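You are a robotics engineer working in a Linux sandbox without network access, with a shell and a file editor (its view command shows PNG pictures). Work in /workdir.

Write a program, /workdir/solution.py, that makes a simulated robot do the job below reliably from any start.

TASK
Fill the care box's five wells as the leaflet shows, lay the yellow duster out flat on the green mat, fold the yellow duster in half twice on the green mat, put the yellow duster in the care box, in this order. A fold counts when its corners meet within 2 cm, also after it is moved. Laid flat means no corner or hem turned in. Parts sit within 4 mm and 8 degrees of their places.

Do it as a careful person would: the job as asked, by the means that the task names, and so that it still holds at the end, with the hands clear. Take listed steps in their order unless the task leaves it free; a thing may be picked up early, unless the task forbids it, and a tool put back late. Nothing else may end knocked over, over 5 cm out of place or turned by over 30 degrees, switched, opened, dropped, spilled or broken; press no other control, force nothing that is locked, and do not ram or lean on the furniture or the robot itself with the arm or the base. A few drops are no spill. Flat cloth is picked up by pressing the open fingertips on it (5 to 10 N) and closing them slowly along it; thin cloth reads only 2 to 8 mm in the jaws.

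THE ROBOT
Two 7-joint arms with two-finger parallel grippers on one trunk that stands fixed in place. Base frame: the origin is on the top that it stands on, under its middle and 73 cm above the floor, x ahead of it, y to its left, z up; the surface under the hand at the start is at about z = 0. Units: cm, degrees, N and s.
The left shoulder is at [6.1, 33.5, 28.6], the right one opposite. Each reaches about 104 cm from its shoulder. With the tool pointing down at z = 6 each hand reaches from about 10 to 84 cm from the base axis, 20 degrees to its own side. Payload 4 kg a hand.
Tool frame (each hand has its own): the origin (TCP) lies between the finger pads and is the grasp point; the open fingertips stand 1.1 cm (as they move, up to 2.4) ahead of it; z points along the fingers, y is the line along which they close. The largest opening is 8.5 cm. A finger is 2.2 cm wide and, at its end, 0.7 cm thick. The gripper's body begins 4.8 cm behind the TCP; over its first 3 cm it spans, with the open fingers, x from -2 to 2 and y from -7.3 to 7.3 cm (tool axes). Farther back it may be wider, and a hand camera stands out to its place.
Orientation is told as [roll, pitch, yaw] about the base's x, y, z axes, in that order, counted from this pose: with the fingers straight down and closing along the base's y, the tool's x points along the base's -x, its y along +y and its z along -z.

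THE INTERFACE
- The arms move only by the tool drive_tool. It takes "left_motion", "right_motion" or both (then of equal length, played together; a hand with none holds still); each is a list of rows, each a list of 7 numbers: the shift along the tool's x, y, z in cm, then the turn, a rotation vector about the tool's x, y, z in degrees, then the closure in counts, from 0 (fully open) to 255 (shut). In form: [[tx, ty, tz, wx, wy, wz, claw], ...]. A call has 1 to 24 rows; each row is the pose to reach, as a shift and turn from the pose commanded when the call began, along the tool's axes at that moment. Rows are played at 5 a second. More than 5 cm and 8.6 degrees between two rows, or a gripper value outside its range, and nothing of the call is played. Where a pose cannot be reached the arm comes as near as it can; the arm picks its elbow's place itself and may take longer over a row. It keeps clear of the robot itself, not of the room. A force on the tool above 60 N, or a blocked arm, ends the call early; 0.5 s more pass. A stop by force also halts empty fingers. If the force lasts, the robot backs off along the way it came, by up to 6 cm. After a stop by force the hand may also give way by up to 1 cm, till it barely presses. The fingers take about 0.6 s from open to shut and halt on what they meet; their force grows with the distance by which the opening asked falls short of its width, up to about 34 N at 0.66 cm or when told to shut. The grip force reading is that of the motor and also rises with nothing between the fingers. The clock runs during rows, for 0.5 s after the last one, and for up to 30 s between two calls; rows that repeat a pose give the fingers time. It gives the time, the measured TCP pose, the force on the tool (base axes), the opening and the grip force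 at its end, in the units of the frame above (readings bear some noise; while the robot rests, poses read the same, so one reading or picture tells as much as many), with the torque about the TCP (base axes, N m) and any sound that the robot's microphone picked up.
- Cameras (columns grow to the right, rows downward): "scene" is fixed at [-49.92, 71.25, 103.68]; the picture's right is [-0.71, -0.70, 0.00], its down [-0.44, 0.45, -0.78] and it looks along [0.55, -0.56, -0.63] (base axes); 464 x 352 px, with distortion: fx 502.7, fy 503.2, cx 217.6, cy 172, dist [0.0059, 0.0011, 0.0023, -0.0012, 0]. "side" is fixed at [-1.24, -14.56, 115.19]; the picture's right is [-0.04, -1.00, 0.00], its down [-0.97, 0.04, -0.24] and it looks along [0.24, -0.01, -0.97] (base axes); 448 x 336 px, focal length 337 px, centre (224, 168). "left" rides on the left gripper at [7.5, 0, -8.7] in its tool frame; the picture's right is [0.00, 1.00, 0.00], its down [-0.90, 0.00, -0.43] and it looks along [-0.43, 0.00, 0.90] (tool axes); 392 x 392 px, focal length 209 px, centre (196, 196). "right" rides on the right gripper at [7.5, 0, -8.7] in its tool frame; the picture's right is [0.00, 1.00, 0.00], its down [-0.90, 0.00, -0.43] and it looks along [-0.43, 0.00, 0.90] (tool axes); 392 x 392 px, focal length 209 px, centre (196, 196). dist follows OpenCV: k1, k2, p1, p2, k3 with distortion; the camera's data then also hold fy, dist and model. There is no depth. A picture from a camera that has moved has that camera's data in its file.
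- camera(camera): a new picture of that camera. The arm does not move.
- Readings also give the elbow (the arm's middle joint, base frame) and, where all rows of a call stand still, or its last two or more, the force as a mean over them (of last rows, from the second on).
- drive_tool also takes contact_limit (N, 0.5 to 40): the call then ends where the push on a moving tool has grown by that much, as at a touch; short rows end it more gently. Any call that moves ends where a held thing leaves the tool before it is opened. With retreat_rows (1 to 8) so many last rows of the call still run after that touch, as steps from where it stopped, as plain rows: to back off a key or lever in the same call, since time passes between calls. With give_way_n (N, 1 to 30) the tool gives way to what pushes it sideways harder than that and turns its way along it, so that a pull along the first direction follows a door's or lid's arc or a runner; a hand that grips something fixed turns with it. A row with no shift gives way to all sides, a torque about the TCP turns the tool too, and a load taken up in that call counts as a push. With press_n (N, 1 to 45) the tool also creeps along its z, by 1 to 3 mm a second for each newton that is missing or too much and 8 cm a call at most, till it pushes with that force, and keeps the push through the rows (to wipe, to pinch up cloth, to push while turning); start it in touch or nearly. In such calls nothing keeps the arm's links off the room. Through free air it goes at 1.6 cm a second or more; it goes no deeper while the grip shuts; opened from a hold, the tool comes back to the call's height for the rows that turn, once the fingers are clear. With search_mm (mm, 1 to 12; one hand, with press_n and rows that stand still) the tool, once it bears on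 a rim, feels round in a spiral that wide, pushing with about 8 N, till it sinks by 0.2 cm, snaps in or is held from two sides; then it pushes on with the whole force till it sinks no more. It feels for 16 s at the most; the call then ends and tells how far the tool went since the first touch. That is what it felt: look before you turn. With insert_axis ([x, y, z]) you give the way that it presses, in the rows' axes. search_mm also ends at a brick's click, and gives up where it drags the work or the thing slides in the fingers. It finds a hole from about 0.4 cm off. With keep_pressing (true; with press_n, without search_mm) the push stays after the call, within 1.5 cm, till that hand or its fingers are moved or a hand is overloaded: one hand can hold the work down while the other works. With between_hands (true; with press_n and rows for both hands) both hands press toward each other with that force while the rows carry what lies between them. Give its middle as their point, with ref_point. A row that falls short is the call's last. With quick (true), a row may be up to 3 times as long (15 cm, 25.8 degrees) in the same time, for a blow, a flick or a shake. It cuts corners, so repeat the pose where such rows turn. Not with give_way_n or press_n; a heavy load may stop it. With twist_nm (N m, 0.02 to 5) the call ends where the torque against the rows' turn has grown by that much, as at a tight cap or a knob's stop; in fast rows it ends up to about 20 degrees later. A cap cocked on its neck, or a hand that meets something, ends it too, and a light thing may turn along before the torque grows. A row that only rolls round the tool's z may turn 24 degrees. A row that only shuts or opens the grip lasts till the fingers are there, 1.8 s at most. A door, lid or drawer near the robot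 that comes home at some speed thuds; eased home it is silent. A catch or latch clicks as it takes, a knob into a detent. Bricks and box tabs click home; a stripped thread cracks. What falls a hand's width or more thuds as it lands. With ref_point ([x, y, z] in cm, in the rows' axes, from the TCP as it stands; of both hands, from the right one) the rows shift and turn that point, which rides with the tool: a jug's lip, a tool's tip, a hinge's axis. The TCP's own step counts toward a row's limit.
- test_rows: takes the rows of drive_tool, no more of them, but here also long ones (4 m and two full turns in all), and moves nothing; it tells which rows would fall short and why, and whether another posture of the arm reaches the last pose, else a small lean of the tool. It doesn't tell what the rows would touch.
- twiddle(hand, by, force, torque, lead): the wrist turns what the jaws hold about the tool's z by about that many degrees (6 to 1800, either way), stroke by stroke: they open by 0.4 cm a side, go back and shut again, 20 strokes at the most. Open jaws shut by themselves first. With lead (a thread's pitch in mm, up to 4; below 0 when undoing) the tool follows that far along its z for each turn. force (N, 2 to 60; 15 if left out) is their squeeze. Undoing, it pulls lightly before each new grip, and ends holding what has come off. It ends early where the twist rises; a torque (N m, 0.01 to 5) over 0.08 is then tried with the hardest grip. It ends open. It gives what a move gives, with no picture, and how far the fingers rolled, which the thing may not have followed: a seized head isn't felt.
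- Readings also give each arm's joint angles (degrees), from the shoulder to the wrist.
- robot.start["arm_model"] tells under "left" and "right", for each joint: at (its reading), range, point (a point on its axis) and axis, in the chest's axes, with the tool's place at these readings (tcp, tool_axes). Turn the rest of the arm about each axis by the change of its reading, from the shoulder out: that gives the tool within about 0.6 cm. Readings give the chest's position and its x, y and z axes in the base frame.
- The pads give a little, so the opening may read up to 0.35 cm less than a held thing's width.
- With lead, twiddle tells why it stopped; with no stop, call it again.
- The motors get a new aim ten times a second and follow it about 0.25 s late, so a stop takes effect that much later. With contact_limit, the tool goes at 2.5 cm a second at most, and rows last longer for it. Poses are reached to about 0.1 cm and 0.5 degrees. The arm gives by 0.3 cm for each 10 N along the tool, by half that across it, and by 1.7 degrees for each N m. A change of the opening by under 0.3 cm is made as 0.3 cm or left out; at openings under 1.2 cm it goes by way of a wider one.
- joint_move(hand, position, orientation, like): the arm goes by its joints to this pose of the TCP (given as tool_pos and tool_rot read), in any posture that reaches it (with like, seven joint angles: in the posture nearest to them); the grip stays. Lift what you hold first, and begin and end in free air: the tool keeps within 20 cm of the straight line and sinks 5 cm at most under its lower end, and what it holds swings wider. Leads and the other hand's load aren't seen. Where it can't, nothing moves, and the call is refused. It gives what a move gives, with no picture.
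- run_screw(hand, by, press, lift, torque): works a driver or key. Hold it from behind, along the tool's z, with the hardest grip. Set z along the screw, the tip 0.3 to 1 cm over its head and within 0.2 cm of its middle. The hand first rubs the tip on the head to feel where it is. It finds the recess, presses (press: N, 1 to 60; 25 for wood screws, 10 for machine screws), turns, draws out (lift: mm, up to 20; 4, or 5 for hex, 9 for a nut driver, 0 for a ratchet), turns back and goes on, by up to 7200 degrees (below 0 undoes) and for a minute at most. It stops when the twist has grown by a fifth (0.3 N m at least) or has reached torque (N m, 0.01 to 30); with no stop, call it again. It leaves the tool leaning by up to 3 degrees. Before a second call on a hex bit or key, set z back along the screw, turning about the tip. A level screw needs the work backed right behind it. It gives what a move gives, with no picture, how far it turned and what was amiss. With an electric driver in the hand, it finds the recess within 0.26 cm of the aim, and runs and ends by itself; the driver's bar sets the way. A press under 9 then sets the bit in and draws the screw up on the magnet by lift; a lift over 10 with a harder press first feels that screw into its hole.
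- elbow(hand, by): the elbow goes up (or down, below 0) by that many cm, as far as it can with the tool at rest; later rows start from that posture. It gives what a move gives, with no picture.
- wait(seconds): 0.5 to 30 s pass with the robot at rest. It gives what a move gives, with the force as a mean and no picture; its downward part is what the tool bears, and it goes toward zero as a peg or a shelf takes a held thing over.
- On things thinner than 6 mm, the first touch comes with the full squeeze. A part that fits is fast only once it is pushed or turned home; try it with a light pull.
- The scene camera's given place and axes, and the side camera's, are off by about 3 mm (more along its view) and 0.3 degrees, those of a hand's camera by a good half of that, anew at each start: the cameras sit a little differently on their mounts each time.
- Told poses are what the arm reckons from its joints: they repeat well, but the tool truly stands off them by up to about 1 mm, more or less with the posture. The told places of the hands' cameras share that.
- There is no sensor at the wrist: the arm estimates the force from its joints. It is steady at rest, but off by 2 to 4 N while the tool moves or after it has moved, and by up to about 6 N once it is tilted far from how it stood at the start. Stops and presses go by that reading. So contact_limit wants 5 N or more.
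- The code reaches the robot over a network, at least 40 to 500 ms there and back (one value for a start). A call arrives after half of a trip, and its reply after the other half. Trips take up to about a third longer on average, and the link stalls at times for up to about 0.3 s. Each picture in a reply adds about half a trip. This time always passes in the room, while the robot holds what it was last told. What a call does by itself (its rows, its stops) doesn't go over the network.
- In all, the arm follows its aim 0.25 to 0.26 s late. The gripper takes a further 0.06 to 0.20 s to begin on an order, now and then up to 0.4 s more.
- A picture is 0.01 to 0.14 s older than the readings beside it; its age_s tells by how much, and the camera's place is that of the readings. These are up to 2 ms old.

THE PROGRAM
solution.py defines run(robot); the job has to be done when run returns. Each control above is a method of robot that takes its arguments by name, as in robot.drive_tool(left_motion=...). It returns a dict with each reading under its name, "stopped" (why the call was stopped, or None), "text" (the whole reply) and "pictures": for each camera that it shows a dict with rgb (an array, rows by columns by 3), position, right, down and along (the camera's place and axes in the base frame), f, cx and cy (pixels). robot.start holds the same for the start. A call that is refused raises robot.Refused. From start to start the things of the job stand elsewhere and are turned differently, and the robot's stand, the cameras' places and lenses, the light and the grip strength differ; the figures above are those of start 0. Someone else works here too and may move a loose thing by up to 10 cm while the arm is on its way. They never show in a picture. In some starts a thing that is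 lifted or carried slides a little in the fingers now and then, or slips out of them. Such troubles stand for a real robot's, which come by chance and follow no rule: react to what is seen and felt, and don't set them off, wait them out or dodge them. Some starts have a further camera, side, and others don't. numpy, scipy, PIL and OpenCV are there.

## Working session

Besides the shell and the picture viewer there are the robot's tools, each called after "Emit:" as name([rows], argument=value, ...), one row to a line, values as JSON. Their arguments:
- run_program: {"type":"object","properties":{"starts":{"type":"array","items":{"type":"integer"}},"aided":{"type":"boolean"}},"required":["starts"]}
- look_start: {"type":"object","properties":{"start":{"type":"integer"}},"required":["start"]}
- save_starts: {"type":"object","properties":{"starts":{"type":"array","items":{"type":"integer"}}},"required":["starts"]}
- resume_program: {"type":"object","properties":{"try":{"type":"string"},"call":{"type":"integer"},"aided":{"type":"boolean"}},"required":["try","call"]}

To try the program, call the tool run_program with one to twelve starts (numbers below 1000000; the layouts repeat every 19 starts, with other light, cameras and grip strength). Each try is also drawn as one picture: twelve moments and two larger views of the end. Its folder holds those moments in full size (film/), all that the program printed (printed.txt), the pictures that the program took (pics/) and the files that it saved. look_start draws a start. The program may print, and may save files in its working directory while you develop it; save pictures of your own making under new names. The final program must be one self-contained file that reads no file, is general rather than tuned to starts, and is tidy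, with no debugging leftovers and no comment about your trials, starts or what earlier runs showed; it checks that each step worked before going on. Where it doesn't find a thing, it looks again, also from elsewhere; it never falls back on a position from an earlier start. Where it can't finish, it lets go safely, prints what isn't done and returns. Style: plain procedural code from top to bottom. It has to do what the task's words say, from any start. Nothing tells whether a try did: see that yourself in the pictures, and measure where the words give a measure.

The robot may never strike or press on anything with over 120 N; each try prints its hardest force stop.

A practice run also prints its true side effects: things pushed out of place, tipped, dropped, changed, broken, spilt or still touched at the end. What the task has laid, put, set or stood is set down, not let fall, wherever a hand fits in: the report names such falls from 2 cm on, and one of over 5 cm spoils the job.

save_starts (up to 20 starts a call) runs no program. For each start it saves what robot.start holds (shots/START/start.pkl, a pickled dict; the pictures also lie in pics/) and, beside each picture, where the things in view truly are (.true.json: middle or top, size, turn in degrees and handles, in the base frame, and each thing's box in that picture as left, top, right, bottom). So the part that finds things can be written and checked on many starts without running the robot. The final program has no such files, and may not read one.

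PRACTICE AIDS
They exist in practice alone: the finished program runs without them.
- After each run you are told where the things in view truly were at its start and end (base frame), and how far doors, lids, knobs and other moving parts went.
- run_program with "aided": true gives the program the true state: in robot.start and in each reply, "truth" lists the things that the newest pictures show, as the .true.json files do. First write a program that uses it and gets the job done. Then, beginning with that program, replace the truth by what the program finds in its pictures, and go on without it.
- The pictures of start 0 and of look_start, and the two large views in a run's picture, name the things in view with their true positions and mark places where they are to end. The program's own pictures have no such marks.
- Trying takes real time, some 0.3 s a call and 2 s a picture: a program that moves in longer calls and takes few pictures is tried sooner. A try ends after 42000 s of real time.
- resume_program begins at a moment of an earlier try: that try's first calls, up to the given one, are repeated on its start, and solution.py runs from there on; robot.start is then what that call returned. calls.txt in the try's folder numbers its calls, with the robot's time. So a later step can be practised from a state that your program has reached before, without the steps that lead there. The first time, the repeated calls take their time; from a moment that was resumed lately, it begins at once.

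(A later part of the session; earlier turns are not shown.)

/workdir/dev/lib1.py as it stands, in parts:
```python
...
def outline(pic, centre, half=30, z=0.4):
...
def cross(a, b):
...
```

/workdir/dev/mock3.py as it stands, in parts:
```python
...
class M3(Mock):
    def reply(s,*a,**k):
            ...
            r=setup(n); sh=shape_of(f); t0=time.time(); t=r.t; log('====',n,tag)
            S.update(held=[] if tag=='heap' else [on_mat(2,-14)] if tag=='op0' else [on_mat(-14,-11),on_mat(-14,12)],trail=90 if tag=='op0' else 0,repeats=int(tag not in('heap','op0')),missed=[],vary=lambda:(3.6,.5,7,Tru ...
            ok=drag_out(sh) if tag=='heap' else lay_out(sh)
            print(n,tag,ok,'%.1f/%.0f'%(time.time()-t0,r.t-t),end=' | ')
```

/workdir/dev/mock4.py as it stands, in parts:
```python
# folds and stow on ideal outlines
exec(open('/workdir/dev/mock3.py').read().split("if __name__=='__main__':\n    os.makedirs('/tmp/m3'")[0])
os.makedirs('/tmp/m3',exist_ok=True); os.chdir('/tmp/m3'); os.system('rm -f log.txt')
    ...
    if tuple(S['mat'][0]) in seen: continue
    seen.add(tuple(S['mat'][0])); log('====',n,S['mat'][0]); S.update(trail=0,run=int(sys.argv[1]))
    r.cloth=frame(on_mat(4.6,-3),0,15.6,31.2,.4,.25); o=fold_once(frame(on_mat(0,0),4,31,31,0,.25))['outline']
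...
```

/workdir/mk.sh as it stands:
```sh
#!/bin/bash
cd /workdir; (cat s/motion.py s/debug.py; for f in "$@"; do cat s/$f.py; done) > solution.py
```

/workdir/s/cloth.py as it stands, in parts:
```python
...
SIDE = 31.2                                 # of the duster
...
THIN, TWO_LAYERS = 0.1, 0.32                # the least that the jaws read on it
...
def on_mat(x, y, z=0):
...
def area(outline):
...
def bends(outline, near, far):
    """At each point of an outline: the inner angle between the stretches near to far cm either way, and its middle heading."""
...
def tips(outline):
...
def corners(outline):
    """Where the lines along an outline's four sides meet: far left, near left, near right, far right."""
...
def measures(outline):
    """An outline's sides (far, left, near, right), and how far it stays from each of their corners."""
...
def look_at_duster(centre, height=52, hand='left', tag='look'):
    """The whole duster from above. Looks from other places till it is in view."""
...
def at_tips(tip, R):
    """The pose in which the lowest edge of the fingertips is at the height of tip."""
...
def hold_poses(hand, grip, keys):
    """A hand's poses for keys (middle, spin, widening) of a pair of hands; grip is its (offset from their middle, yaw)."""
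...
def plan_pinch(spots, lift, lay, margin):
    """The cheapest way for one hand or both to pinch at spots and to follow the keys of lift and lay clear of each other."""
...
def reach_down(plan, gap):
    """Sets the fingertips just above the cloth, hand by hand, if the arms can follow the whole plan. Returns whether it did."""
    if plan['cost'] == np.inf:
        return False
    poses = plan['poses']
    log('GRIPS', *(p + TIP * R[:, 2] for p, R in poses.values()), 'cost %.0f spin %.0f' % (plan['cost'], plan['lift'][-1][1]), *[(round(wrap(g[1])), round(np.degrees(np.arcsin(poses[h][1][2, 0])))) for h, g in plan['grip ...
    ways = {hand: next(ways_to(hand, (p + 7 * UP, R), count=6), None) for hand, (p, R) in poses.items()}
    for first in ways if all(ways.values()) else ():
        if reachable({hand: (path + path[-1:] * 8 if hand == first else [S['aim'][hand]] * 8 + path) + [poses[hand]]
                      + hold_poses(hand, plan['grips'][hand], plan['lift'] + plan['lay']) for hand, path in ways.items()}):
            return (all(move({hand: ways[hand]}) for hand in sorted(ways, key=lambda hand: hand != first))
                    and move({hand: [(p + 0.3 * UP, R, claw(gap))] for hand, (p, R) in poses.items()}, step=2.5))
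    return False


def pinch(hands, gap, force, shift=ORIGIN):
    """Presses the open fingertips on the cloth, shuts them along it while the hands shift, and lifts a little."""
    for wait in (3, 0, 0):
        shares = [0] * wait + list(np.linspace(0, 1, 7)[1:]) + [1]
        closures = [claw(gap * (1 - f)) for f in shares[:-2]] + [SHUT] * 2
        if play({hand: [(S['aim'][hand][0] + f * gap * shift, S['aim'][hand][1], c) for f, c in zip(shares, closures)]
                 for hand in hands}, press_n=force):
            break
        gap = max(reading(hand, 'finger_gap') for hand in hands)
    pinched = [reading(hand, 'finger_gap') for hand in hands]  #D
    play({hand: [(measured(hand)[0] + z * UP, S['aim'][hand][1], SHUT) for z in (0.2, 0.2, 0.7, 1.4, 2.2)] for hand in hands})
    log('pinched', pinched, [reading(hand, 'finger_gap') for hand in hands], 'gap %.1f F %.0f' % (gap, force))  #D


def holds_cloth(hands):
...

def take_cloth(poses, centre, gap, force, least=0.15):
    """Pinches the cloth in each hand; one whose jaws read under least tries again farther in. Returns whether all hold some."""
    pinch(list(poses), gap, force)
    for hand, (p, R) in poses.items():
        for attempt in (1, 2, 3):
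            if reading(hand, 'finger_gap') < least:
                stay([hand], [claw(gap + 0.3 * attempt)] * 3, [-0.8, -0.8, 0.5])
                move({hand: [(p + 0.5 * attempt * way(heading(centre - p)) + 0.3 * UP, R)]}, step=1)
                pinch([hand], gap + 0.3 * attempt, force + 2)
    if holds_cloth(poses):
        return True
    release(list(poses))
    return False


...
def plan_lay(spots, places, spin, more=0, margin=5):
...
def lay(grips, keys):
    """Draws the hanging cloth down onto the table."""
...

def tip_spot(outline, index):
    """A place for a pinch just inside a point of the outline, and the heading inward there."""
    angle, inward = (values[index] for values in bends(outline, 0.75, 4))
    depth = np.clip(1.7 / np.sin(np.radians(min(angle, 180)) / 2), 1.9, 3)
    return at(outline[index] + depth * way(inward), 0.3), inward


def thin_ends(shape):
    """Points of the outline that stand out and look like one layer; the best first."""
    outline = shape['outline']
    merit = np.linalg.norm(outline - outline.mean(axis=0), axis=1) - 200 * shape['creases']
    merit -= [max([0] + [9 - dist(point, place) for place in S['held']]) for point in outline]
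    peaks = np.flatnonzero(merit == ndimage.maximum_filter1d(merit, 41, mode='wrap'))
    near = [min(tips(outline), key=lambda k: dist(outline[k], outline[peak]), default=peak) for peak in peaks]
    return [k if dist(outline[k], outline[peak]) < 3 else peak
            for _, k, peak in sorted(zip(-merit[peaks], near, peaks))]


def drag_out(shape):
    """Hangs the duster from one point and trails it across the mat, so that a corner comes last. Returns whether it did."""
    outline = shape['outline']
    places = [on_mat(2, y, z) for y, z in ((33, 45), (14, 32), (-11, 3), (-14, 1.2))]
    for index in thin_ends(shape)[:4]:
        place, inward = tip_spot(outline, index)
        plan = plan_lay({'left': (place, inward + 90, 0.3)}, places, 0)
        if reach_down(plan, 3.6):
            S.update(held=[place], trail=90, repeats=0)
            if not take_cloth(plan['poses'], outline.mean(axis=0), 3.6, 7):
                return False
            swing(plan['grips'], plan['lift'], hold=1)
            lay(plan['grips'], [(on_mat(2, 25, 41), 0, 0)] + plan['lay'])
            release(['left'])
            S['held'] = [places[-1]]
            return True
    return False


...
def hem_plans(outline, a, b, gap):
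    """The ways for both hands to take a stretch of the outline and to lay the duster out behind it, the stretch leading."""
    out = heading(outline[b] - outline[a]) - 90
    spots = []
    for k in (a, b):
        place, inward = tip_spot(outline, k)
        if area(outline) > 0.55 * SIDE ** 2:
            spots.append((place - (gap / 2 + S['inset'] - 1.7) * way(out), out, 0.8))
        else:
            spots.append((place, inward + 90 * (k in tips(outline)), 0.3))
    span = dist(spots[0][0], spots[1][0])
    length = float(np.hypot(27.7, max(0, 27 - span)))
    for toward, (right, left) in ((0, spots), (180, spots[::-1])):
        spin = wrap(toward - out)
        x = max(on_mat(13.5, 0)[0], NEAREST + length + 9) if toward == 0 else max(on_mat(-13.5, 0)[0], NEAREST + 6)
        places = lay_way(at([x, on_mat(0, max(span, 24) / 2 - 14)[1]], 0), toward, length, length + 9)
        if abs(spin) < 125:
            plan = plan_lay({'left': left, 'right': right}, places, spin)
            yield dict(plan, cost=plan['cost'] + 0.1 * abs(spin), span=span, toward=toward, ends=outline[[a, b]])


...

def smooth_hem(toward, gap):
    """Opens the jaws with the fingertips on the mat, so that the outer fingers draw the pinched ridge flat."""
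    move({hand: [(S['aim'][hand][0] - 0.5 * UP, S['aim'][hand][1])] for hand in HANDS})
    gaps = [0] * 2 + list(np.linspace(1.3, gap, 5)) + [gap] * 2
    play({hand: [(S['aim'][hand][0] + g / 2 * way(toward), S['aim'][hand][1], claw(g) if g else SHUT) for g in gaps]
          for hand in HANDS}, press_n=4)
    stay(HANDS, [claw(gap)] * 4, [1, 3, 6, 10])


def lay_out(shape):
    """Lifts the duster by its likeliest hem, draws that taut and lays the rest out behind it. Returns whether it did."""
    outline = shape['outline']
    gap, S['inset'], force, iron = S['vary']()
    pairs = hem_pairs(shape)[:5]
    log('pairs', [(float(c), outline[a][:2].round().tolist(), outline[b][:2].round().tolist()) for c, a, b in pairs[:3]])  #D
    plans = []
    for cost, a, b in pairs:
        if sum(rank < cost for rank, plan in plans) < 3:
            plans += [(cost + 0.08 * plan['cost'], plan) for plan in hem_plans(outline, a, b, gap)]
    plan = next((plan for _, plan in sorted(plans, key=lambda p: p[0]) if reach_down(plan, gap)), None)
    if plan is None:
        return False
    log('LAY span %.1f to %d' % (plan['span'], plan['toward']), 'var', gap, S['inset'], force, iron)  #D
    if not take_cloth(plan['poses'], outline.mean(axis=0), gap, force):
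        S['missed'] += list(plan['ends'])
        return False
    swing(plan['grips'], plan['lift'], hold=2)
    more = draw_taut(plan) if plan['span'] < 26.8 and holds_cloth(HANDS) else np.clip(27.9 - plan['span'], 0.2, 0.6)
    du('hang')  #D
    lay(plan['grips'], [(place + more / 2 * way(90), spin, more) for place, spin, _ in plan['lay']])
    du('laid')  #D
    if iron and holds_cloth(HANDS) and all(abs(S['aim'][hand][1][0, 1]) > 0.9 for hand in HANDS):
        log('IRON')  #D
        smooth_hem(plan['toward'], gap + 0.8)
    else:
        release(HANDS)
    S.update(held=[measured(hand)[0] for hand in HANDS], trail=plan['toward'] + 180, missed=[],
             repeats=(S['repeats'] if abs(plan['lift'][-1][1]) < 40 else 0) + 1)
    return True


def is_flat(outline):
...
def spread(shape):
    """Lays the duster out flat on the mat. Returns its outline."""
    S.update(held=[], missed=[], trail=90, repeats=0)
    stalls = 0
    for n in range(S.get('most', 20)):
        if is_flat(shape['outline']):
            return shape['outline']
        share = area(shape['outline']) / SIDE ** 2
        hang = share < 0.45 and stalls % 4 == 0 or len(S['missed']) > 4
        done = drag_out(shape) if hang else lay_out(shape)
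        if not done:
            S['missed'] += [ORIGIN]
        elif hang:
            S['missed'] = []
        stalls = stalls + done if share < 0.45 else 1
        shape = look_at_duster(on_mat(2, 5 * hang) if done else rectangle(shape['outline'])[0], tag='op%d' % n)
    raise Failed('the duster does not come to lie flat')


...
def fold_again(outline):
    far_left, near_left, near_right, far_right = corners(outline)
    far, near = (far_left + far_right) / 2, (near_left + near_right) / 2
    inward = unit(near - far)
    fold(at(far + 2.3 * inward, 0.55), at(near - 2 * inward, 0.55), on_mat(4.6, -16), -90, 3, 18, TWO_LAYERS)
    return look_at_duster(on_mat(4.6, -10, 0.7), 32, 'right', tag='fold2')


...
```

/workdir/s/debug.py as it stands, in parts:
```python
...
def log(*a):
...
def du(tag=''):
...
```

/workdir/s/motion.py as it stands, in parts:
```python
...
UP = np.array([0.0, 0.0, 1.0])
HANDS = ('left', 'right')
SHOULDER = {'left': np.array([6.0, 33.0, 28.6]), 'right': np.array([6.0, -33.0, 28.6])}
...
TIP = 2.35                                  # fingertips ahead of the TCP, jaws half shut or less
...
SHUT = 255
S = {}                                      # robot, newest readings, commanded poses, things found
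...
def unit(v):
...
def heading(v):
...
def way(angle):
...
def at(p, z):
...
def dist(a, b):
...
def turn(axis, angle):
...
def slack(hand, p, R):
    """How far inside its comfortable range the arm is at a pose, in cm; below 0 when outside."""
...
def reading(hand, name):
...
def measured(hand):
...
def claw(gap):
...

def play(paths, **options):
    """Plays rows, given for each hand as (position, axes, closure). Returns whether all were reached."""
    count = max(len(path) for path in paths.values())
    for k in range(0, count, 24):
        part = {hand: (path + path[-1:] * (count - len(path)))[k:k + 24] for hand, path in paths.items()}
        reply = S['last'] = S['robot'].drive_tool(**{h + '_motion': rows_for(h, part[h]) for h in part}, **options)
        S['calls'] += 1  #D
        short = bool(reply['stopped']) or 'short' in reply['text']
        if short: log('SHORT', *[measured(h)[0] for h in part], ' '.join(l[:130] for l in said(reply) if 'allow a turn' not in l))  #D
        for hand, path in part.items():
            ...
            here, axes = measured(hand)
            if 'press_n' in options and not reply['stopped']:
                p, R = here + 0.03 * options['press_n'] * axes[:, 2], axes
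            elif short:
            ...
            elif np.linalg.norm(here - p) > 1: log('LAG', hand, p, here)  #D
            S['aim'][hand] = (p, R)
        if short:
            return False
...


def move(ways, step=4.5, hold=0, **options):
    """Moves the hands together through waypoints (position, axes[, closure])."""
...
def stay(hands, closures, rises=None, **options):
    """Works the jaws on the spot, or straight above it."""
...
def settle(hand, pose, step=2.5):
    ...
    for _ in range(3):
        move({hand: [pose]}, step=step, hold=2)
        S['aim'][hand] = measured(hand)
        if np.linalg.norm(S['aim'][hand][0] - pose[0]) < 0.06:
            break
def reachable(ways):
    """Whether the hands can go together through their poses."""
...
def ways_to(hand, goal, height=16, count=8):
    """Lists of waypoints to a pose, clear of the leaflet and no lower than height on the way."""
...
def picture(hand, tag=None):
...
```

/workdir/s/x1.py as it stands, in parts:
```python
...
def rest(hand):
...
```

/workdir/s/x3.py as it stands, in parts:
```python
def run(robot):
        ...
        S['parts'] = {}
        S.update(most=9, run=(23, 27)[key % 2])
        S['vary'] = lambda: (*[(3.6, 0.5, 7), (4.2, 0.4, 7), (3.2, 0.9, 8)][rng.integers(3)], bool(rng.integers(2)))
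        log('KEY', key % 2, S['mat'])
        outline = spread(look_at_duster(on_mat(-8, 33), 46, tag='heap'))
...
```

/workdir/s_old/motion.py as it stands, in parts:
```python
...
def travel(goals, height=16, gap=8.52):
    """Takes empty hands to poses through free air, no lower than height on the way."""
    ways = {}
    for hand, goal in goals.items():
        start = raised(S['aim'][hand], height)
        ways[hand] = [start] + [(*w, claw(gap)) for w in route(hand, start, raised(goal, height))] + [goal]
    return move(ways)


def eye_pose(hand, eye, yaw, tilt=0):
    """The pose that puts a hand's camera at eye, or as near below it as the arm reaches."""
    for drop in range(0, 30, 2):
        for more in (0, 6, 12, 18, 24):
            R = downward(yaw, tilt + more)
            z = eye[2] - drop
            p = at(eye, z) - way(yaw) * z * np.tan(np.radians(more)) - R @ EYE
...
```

View /workdir/v/a.png

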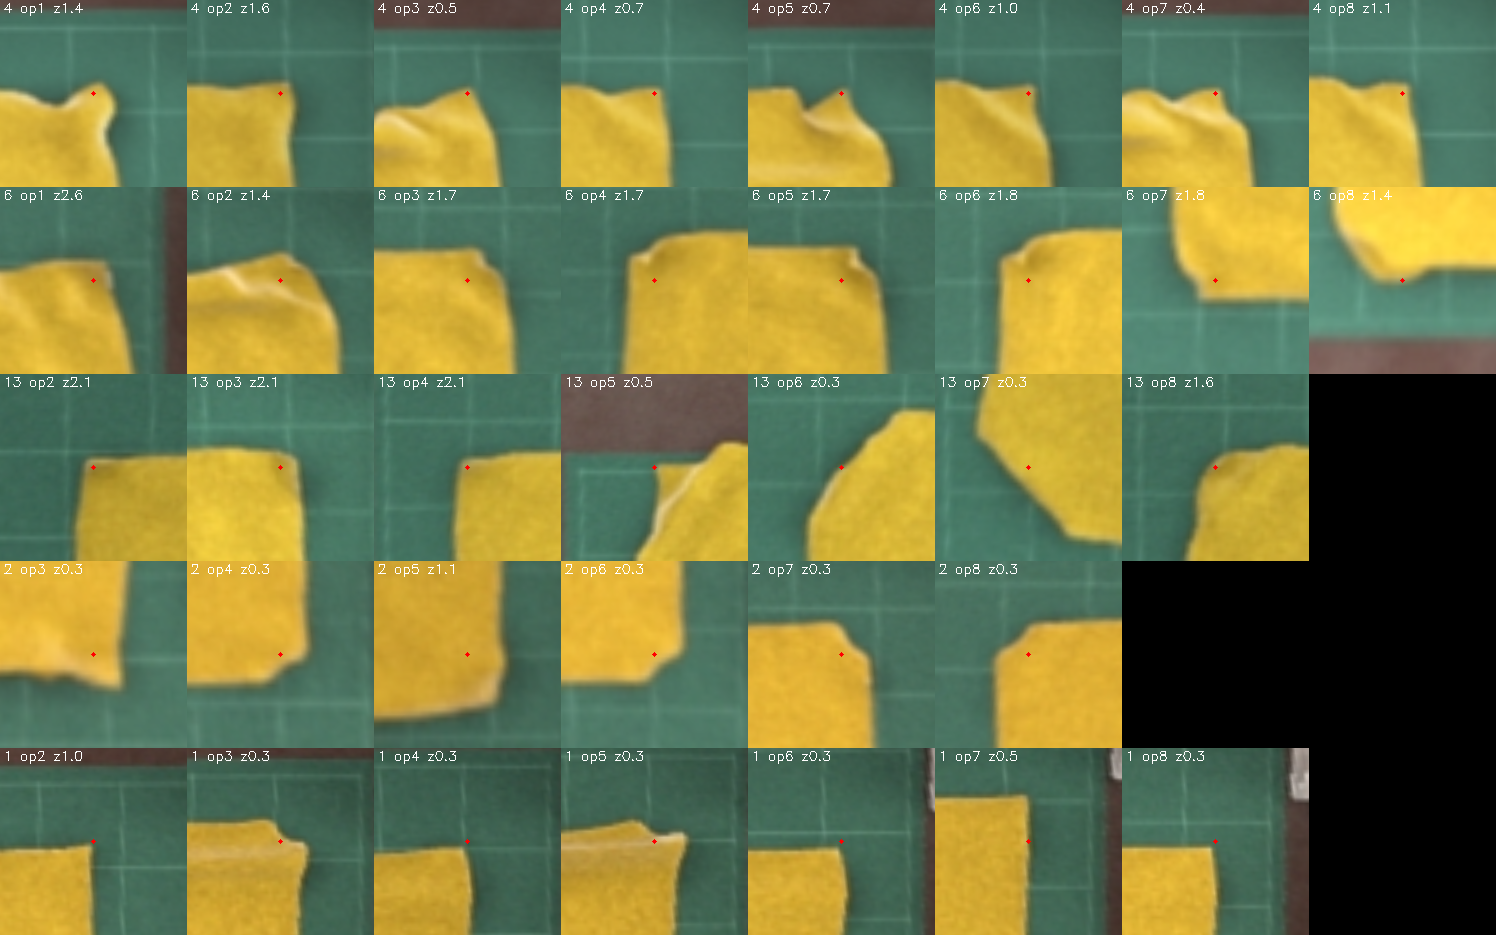

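```bash
cd /workdir; python3 - <<'EOF'
m=open('s/motion.py').read()
old=m[m.index("            if 'press_n' in options and not reply['stopped']:"):m.index("            S['aim'][hand] = (p, R)\n        if short")]
new='''            resting = len(path) > 1 and np.allclose(path[-2][0], p) and np.allclose(path[-2][1], R)
            if not short and 'press_n' not in options and np.linalg.norm(here - p) > 0.6: log('LAG', hand, p, here - p)  #D
            if 'press_n' in options and not reply['stopped']:
                p, R = here + 0.03 * options['press_n'] * axes[:, 2], axes
            elif short or resting:
                p, R = here, axes
'''
m=m.replace(old,new)
m=m.replace("        move({hand: [pose]}, step=step, hold=2)\n        S['aim'][hand] = measured(hand)\n","        move({hand: [pose]}, step=step, hold=2)\n")
m=m.replace("def play(paths, **options):\n    \"\"\"Plays rows, given for each hand as (position, axes, closure). Returns whether all were reached.\"\"\"","def play(paths, **options):\n    \"\"\"Plays rows, given for each hand as (position, axes, closure). Returns whether all were reached.\n\n    Rows count from the commanded pose. The note of that is set right whenever a hand has come to rest.\n    \"\"\"")
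open('s/motion.py','w').write(m)

c=open('s/cloth.py').read()
old=c[c.index("    ways = {hand: next(ways_to(hand, (p + 7 * UP, R), count=6)"):c.index("def pinch(hands")]
new='''    ways = {}
    for hand, (p, R) in poses.items():
        beside = p + 9 * UP + unit(SHOULDER[hand] * [0, 1, 0]) * 10 * (len(poses) - 1)
        path = next(ways_to(hand, (beside if slack(hand, beside, R) > 0 else p + 9 * UP, R)), None)
        if path is None:
            return False
        ways[hand] = path[:-1] + [(p + 6 * UP, R, claw(gap))]
    return (reachable({hand: path + [poses[hand]] + hold_poses(hand, plan['grips'][hand], plan['lift'] + plan['lay'])
                       for hand, path in ways.items()})
            and move(ways, hold=2) and move({hand: [(p + 0.3 * UP, R)] for hand, (p, R) in poses.items()}, step=2.5))


'''
c=c.replace(old,new).replace("Sets the fingertips just above the cloth, hand by hand, if","Sets the fingertips just above the cloth, if")
c=c.replace("for z in (0.2, 0.2, 0.7, 1.4, 2.2)] for hand in hands})","for z in (0.2, 0.2, 0.7, 1.4, 2.2, 2.2)] for hand in hands})")
# spots
old=c[c.index("def tip_spot("):c.index("def thin_ends(")]
new='''def tip_spot(outline, index):
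    """A place for a pinch just inside a point of the outline, and the heading inward there."""
    angle, inward = (values[index] for values in bends(outline, 0.75, 4))
    depth = np.clip(1.7 / np.sin(np.radians(min(angle, 180)) / 2), 1.9, 3)
    return at(outline[index] + depth * way(inward), 0.3), inward


def hem_spot(outline, index, sense, depth, strictness):
    """A spot for a pinch across the edge that leaves a point of the outline counterclockwise (sense 1) or clockwise."""
    angle = bends(outline, 0.75, 4)[0][index]
    if angle < 65:
        place, inward = tip_spot(outline, index)
        return place, inward, 0.3
    run = outline[(index + sense * np.arange(4, 20)) % len(outline)]
    along = unit(run[-4:].mean(axis=0) - run[:4].mean(axis=0))
    inward = sense * np.cross(UP, along)
    start = run.mean(axis=0) + along * (along @ (outline[index] - run.mean(axis=0)))
    aside = np.clip(1.7 + depth / np.tan(np.radians(min(angle, 120))), 0.5, 3)
    return at(start + aside * along + depth * inward, 0.3), heading(inward), strictness


'''
c=c.replace(old,new)
c=c.replace("""        plan = plan_lay({'left': (place, inward + 90, 0.3)}, places, 0)
""","""        spots = [hem_spot(outline, index, sense, 2.3, 0.5) for sense in (1, -1)] if S['aligned'] else [(place, inward + 90, 0.3)]
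        plan = min((plan_lay({'left': spot}, places, 0) for spot in spots), key=lambda plan: plan['cost'])
""")
old=c[c.index("    for k in (a, b):\n        place, inward = tip_spot"):c.index("    span = dist(spots[0][0], spots[1][0])")]
new='''    for k, sense in ((a, 1), (b, -1)):
        place, inward = tip_spot(outline, k)
        if area(outline) > 0.55 * SIDE ** 2 or S['aligned']:
            spots.append(hem_spot(outline, k, sense, gap / 2 + S['inset'], 0.8 if area(outline) > 0.55 * SIDE ** 2 else 0.5))
        else:
            spots.append((place, inward + 90 * (k in tips(outline)), 0.3))
'''
c=c.replace(old,new)
old=c[c.index("def smooth_hem("):c.index("def lay_out(")]
new='''def open_along(outs, first, last, drag=0, force=4):
    """Opens the jaws with the fingertips pressed on the cloth: the inner finger stays, the outer one strokes outward."""
    gaps = [first] * 2 + list(np.linspace(max(first, 1.3), last, int(1.5 * last))) + [last] * 3
    more = [0] * (len(gaps) - 3) + [drag / 2, drag, drag]
    play({hand: [(S['aim'][hand][0] + ((g - first) / 2 + d) * out - 0.15 * max(0, g - 4) * UP, S['aim'][hand][1], claw(g) if g else SHUT)
                 for g, d in zip(gaps, more)] for hand, out in outs.items()}, press_n=force)
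    stay(list(outs), [claw(last)] * 4, [1, 3, 6, 10])


def finish(toward, tilt, back, iron):
    d = way(toward)
    tips_now = {hand: S['aim'][hand][0] + TIP * S['aim'][hand][1][:, 2] for hand in HANDS}
    axes = {hand: S['aim'][hand][1] for hand in HANDS}
    move({hand: [at_tips(at(tips_now[hand] - 0.7 * back * d, 1.05), turn(np.cross(d, UP), tilt) @ axes[hand])] for hand in HANDS}, step=0.7)
    picture('left', 'side1')
    if iron:
        move({hand: [at_tips(at(tips_now[hand] - back * d, 0.55), axes[hand])] for hand in HANDS}, step=0.7)
        open_along({hand: d for hand in HANDS}, 0, 5, back)
    else:
        out = turn(np.cross(d, UP), tilt) @ d * (tilt > 0)
        play({hand: [(S['aim'][hand][0] + g / 2 * out + z * UP, S['aim'][hand][1], claw(g))
                     for g, z in ((1.5, 0), (3, 0), (4.5, 0), (4.5, 0), (4.5, 1), (4.5, 3), (4.5, 6), (4.5, 10))] for hand in HANDS})
    picture('left', 'side2')


def smooth_corners(outline):
    points = corners(outline)
    for pair in ((0, 3), (1, 2)):
        outs = {hand: unit(points[k] - points.mean(axis=0)) for hand, k in zip(HANDS, pair)}
        spots = {hand: (at(points[k] - 5.5 * outs[hand], 0.3), heading(outs[hand]), 2) for hand, k in zip(HANDS, pair)}
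        keys = [(at(spots['left'][0] + spots['right'][0], 16) / 2, 0, 0)]
        if reach_down(plan_pinch(spots, keys, keys, 5), 1.3):
            open_along(outs, 1.3, 6.8)


'''
c=c.replace(old,new)
c=c.replace("    gap, S['inset'], force, iron = S['vary']()\n","    gap, force = 4.2, 7\n    S['inset'], *ending = S['vary']() if area(outline) > 0.7 * SIDE ** 2 else (0.3, 0, 0, False)\n")
c=c.replace("'var', gap, S['inset'], force, iron)","'var', S['inset'], *ending, 0)")
old=c[c.index("    lay(plan['grips'], [(place + more / 2"):c.index("    S.update(held=[measured(hand)[0] for hand in HANDS]")]
new='''    lay(plan['grips'], [(at(place, max(place[2], 2.3)) + more / 2 * way(90), spin, more) for place, spin, _ in plan['lay']])
    du('laid')  #D
    square = holds_cloth(HANDS) and all(abs(S['aim'][hand][1][0, 1]) > 0.9 for hand in HANDS)
    if square: log('IRON')  #D
    finish(plan['toward'], *(ending if square else (0, 0, False)))
'''
c=c.replace(old,new)
c=c.replace("""        if is_flat(shape['outline']):
            return shape['outline']
""","""        sides, cuts = measures(shape['outline'])
        if area(shape['outline']) > 915 and sides.min() > 29 and S['smooth'] > 0:
            S['smooth'] -= 1
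            smooth_corners(shape['outline'])
            shape = look_at_duster(on_mat(0, 0), tag='smooth%d' % n)
        if n >= 6 and is_flat(shape['outline']) or n == 9:
            return shape['outline']
""")
c=c.replace("def take_cloth(poses, centre, gap, force, least=0.15):","def take_cloth(poses, centre, gap, force, least=0.15):").replace("if reading(hand, 'finger_gap') < least:","if reading(hand, 'finger_gap') < (least if hand == 'right' else 0.15):")
c=c.replace("-90, 3, 18, TWO_LAYERS)","-90, *S['fold2'], TWO_LAYERS)")
open('s/cloth.py','w').write(c)
x=open('s/x3.py').read()
x=x.replace("most=9, run=(23, 27)[key % 2])","most=10, run=(23, 27)[key % 2], aligned=key % 3 > 0, smooth=2, fold2=[(3, 18), (4.6, 18), (3.8, 25)][rng.integers(3)])")
x=re.sub(r"S\['vary'\] = .*","S['vary'] = lambda: [(-0.1, 0, 0, False), (-0.1, 25, 0, False), (0.3, 25, 0, False), (0.3, 0, 1.2, True), (0.3, 25, 0, True), (-0.1, 0, 0, True)][rng.integers(6)]",x) if (re:=__import__('re')) else x
x=x.replace("log('KEY', key % 2,","log('KEY', S['run'], S['aligned'], S['fold2'],")
open('s/x3.py','w').write(x)
m=open('dev/mock3.py').read()
m=m.replace("vary=lambda:(3.6,.5,7,True))","aligned=True,vary=lambda:[(.3,25,0,False),(.3,25,1,True)][n%2])").replace("ok=drag_out(sh) if tag=='heap' else lay_out(sh)","ok=drag_out(sh) if tag=='heap' else smooth_corners(sh['outline']) if tag=='op8' else lay_out(sh)")
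open('dev/mock3.py','w').write(m)
m=open('dev/mock4.py').read().replace("S.update(trail=0,","S.update(trail=0,fold2=(3,18),"); open('dev/mock4.py','w').write(m)
EOF
./mk.sh vision places models parts cloth x3; python3 dev/mock4.py 23 2>&1 | tail -3; python3 dev/mock3.py '025_start[0145]' heap,op0,op1,op4,op8 2>&1 | tail -20; grep -E "====|GRIPS|TEST|AGAIN" /tmp/m3/log.txt | cut -d']' -f2- | cut -c1-150 | tr '\n' ' ' | sed 's/====/\n/g'
```

```text
0 heap True 0.2/21 | 0 op0 True 1.5/41 | 0 op1 True 2.5/41 | 0 op4 True 1.3/44 | 0 op8 None 0.8/38 | 1 heap True 0.3/21 | 1 op0 True 1.6/46 | 1 op1 True 1.5/48 | 1 op4 True 2.3/45 | 1 op8 None 0.7/38 | 4 heap True 0.3/22 | 4 op0 True 1.8/42 | 4 op1 True 1.9/40 | 4 op4 True 1.9/39 | 4 op8 None 0.6/39 | 5 heap True 0.3/22 | 5 op0 True 1.1/47 | 5 op1 True 0.9/43 | ROOM 0.5129049873227349 48.90000000000015
ROOM 0.31101162823591233 51.40000000000017
5 op4 True 1.5/46 | 5 op8 None 0.6/39 |  
 0 heap  GRIPS [25.47 39.62  0.6 ] cost 17 spin 0 (-17, -16)  
 0 op0  GRIPS [47.99 26.69  0.3 ] [44.66  2.33  0.3 ] cost 17 spin 6 (-65, 0) (70, 0)  
 0 op1  GRIPS [53.83 21.35  0.3 ] [39.23  2.88  0.3 ] cost 8 spin 41 (-15, 0) (37, 0)  
 0 op4  GRIPS [50.54 22.51  0.3 ] [26.26 22.37  0.3 ] cost 20 spin 90 (3, 0) (-8, 0)  
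 0 op8  GRIPS [52.93 20.17  0.3 ] [51.77 -3.06  0.3 ] cost 2 spin 0 (-46, 0) (42, 0)  GRIPS [30.17 20.79  0.3 ] [30.23 -2.76  0.3 ] cost 6 spin 0 (43, 0) (136, 0)  
 1 heap  GRIPS [33.62 49.47  0.3 ] cost 2 spin 0 (5, 0)  
 1 op0  GRIPS [43.52 32.3   0.3 ] [45.52 13.13  0.3 ] cost 18 spin -8 (115, 0) (79, 0)  
 1 op1  GRIPS [55.02 31.71  0.3 ] [31.85 18.61  0.3 ] cost 13 spin 60 (30, 0) (28, 0)  
 1 op4  GRIPS [49.96 27.96  0.3 ] [51.56  0.54  0.3 ] cost 6 spin -3 (-90, 0) (95, 0)  
 1 op8  GRIPS [48.69 24.8   0.3 ] [48.72  0.97  0.3 ] cost 2 spin 0 (-44, 0) (43, 0)  GRIPS [26.17 24.9   0.75] [25.66  1.4   0.3 ] cost 29 spin 0 (43, -24) (135, 0)  
 4 heap  GRIPS [33.72 68.63  0.3 ] cost 2 spin 0 (9, 0)  
 4 op0  GRIPS [42.79 43.85  0.3 ] [40.98 21.11  0.3 ] cost 7 spin 7 (-56, 0) (20, 0)  
 4 op1  GRIPS [53.63 48.4   0.3 ] [26.77 47.98  0.88] cost 109 spin 89 (0, 0) (-72, -32)  
 4 op4  GRIPS [50.5  47.57  0.3 ] [50.09 20.67  0.3 ] cost 4 spin 0 (90, 0) (85, 0)  
 4 op8  GRIPS [49.52 45.42  0.3 ] [48.97 22.27  0.45] cost 11 spin 0 (-43, 0) (42, 8)  GRIPS [28.55 45.33  0.45] [28.07 21.99  0.3 ] cost 11 spin 0 (41, -8) (138, 0)  
 5 heap  GRIPS [23.53 68.04  0.3 ] cost 3 spin 0 (58, 0)  
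 5 op0  GRIPS [46.6  52.41  0.3 ] [40.69 36.59  0.6 ] cost 23 spin 23 (45, 0) (77, 16)  
 5 op1  GRIPS [48.06 28.78  0.3 ] [24.64 40.08  0.75] cost 66 spin 114 (-26, 0) (-71, -24)  
 5 op4  GRIPS [40.18 16.07  0.3 ] [24.3  21.48  0.3 ] cost 41 spin 107 (-15, 0) (-3, 0)  
 5 op8  GRIPS [50.49 44.94  0.3 ] [49.7  21.63  0.45] cost 11 spin 0 (-43, 0) (40, 8)  GRIPS [29.18 45.33  0.45] [29.81 22.25  0.3 ] cost 11 spin 0 (42, -8) (138, 0) 
```

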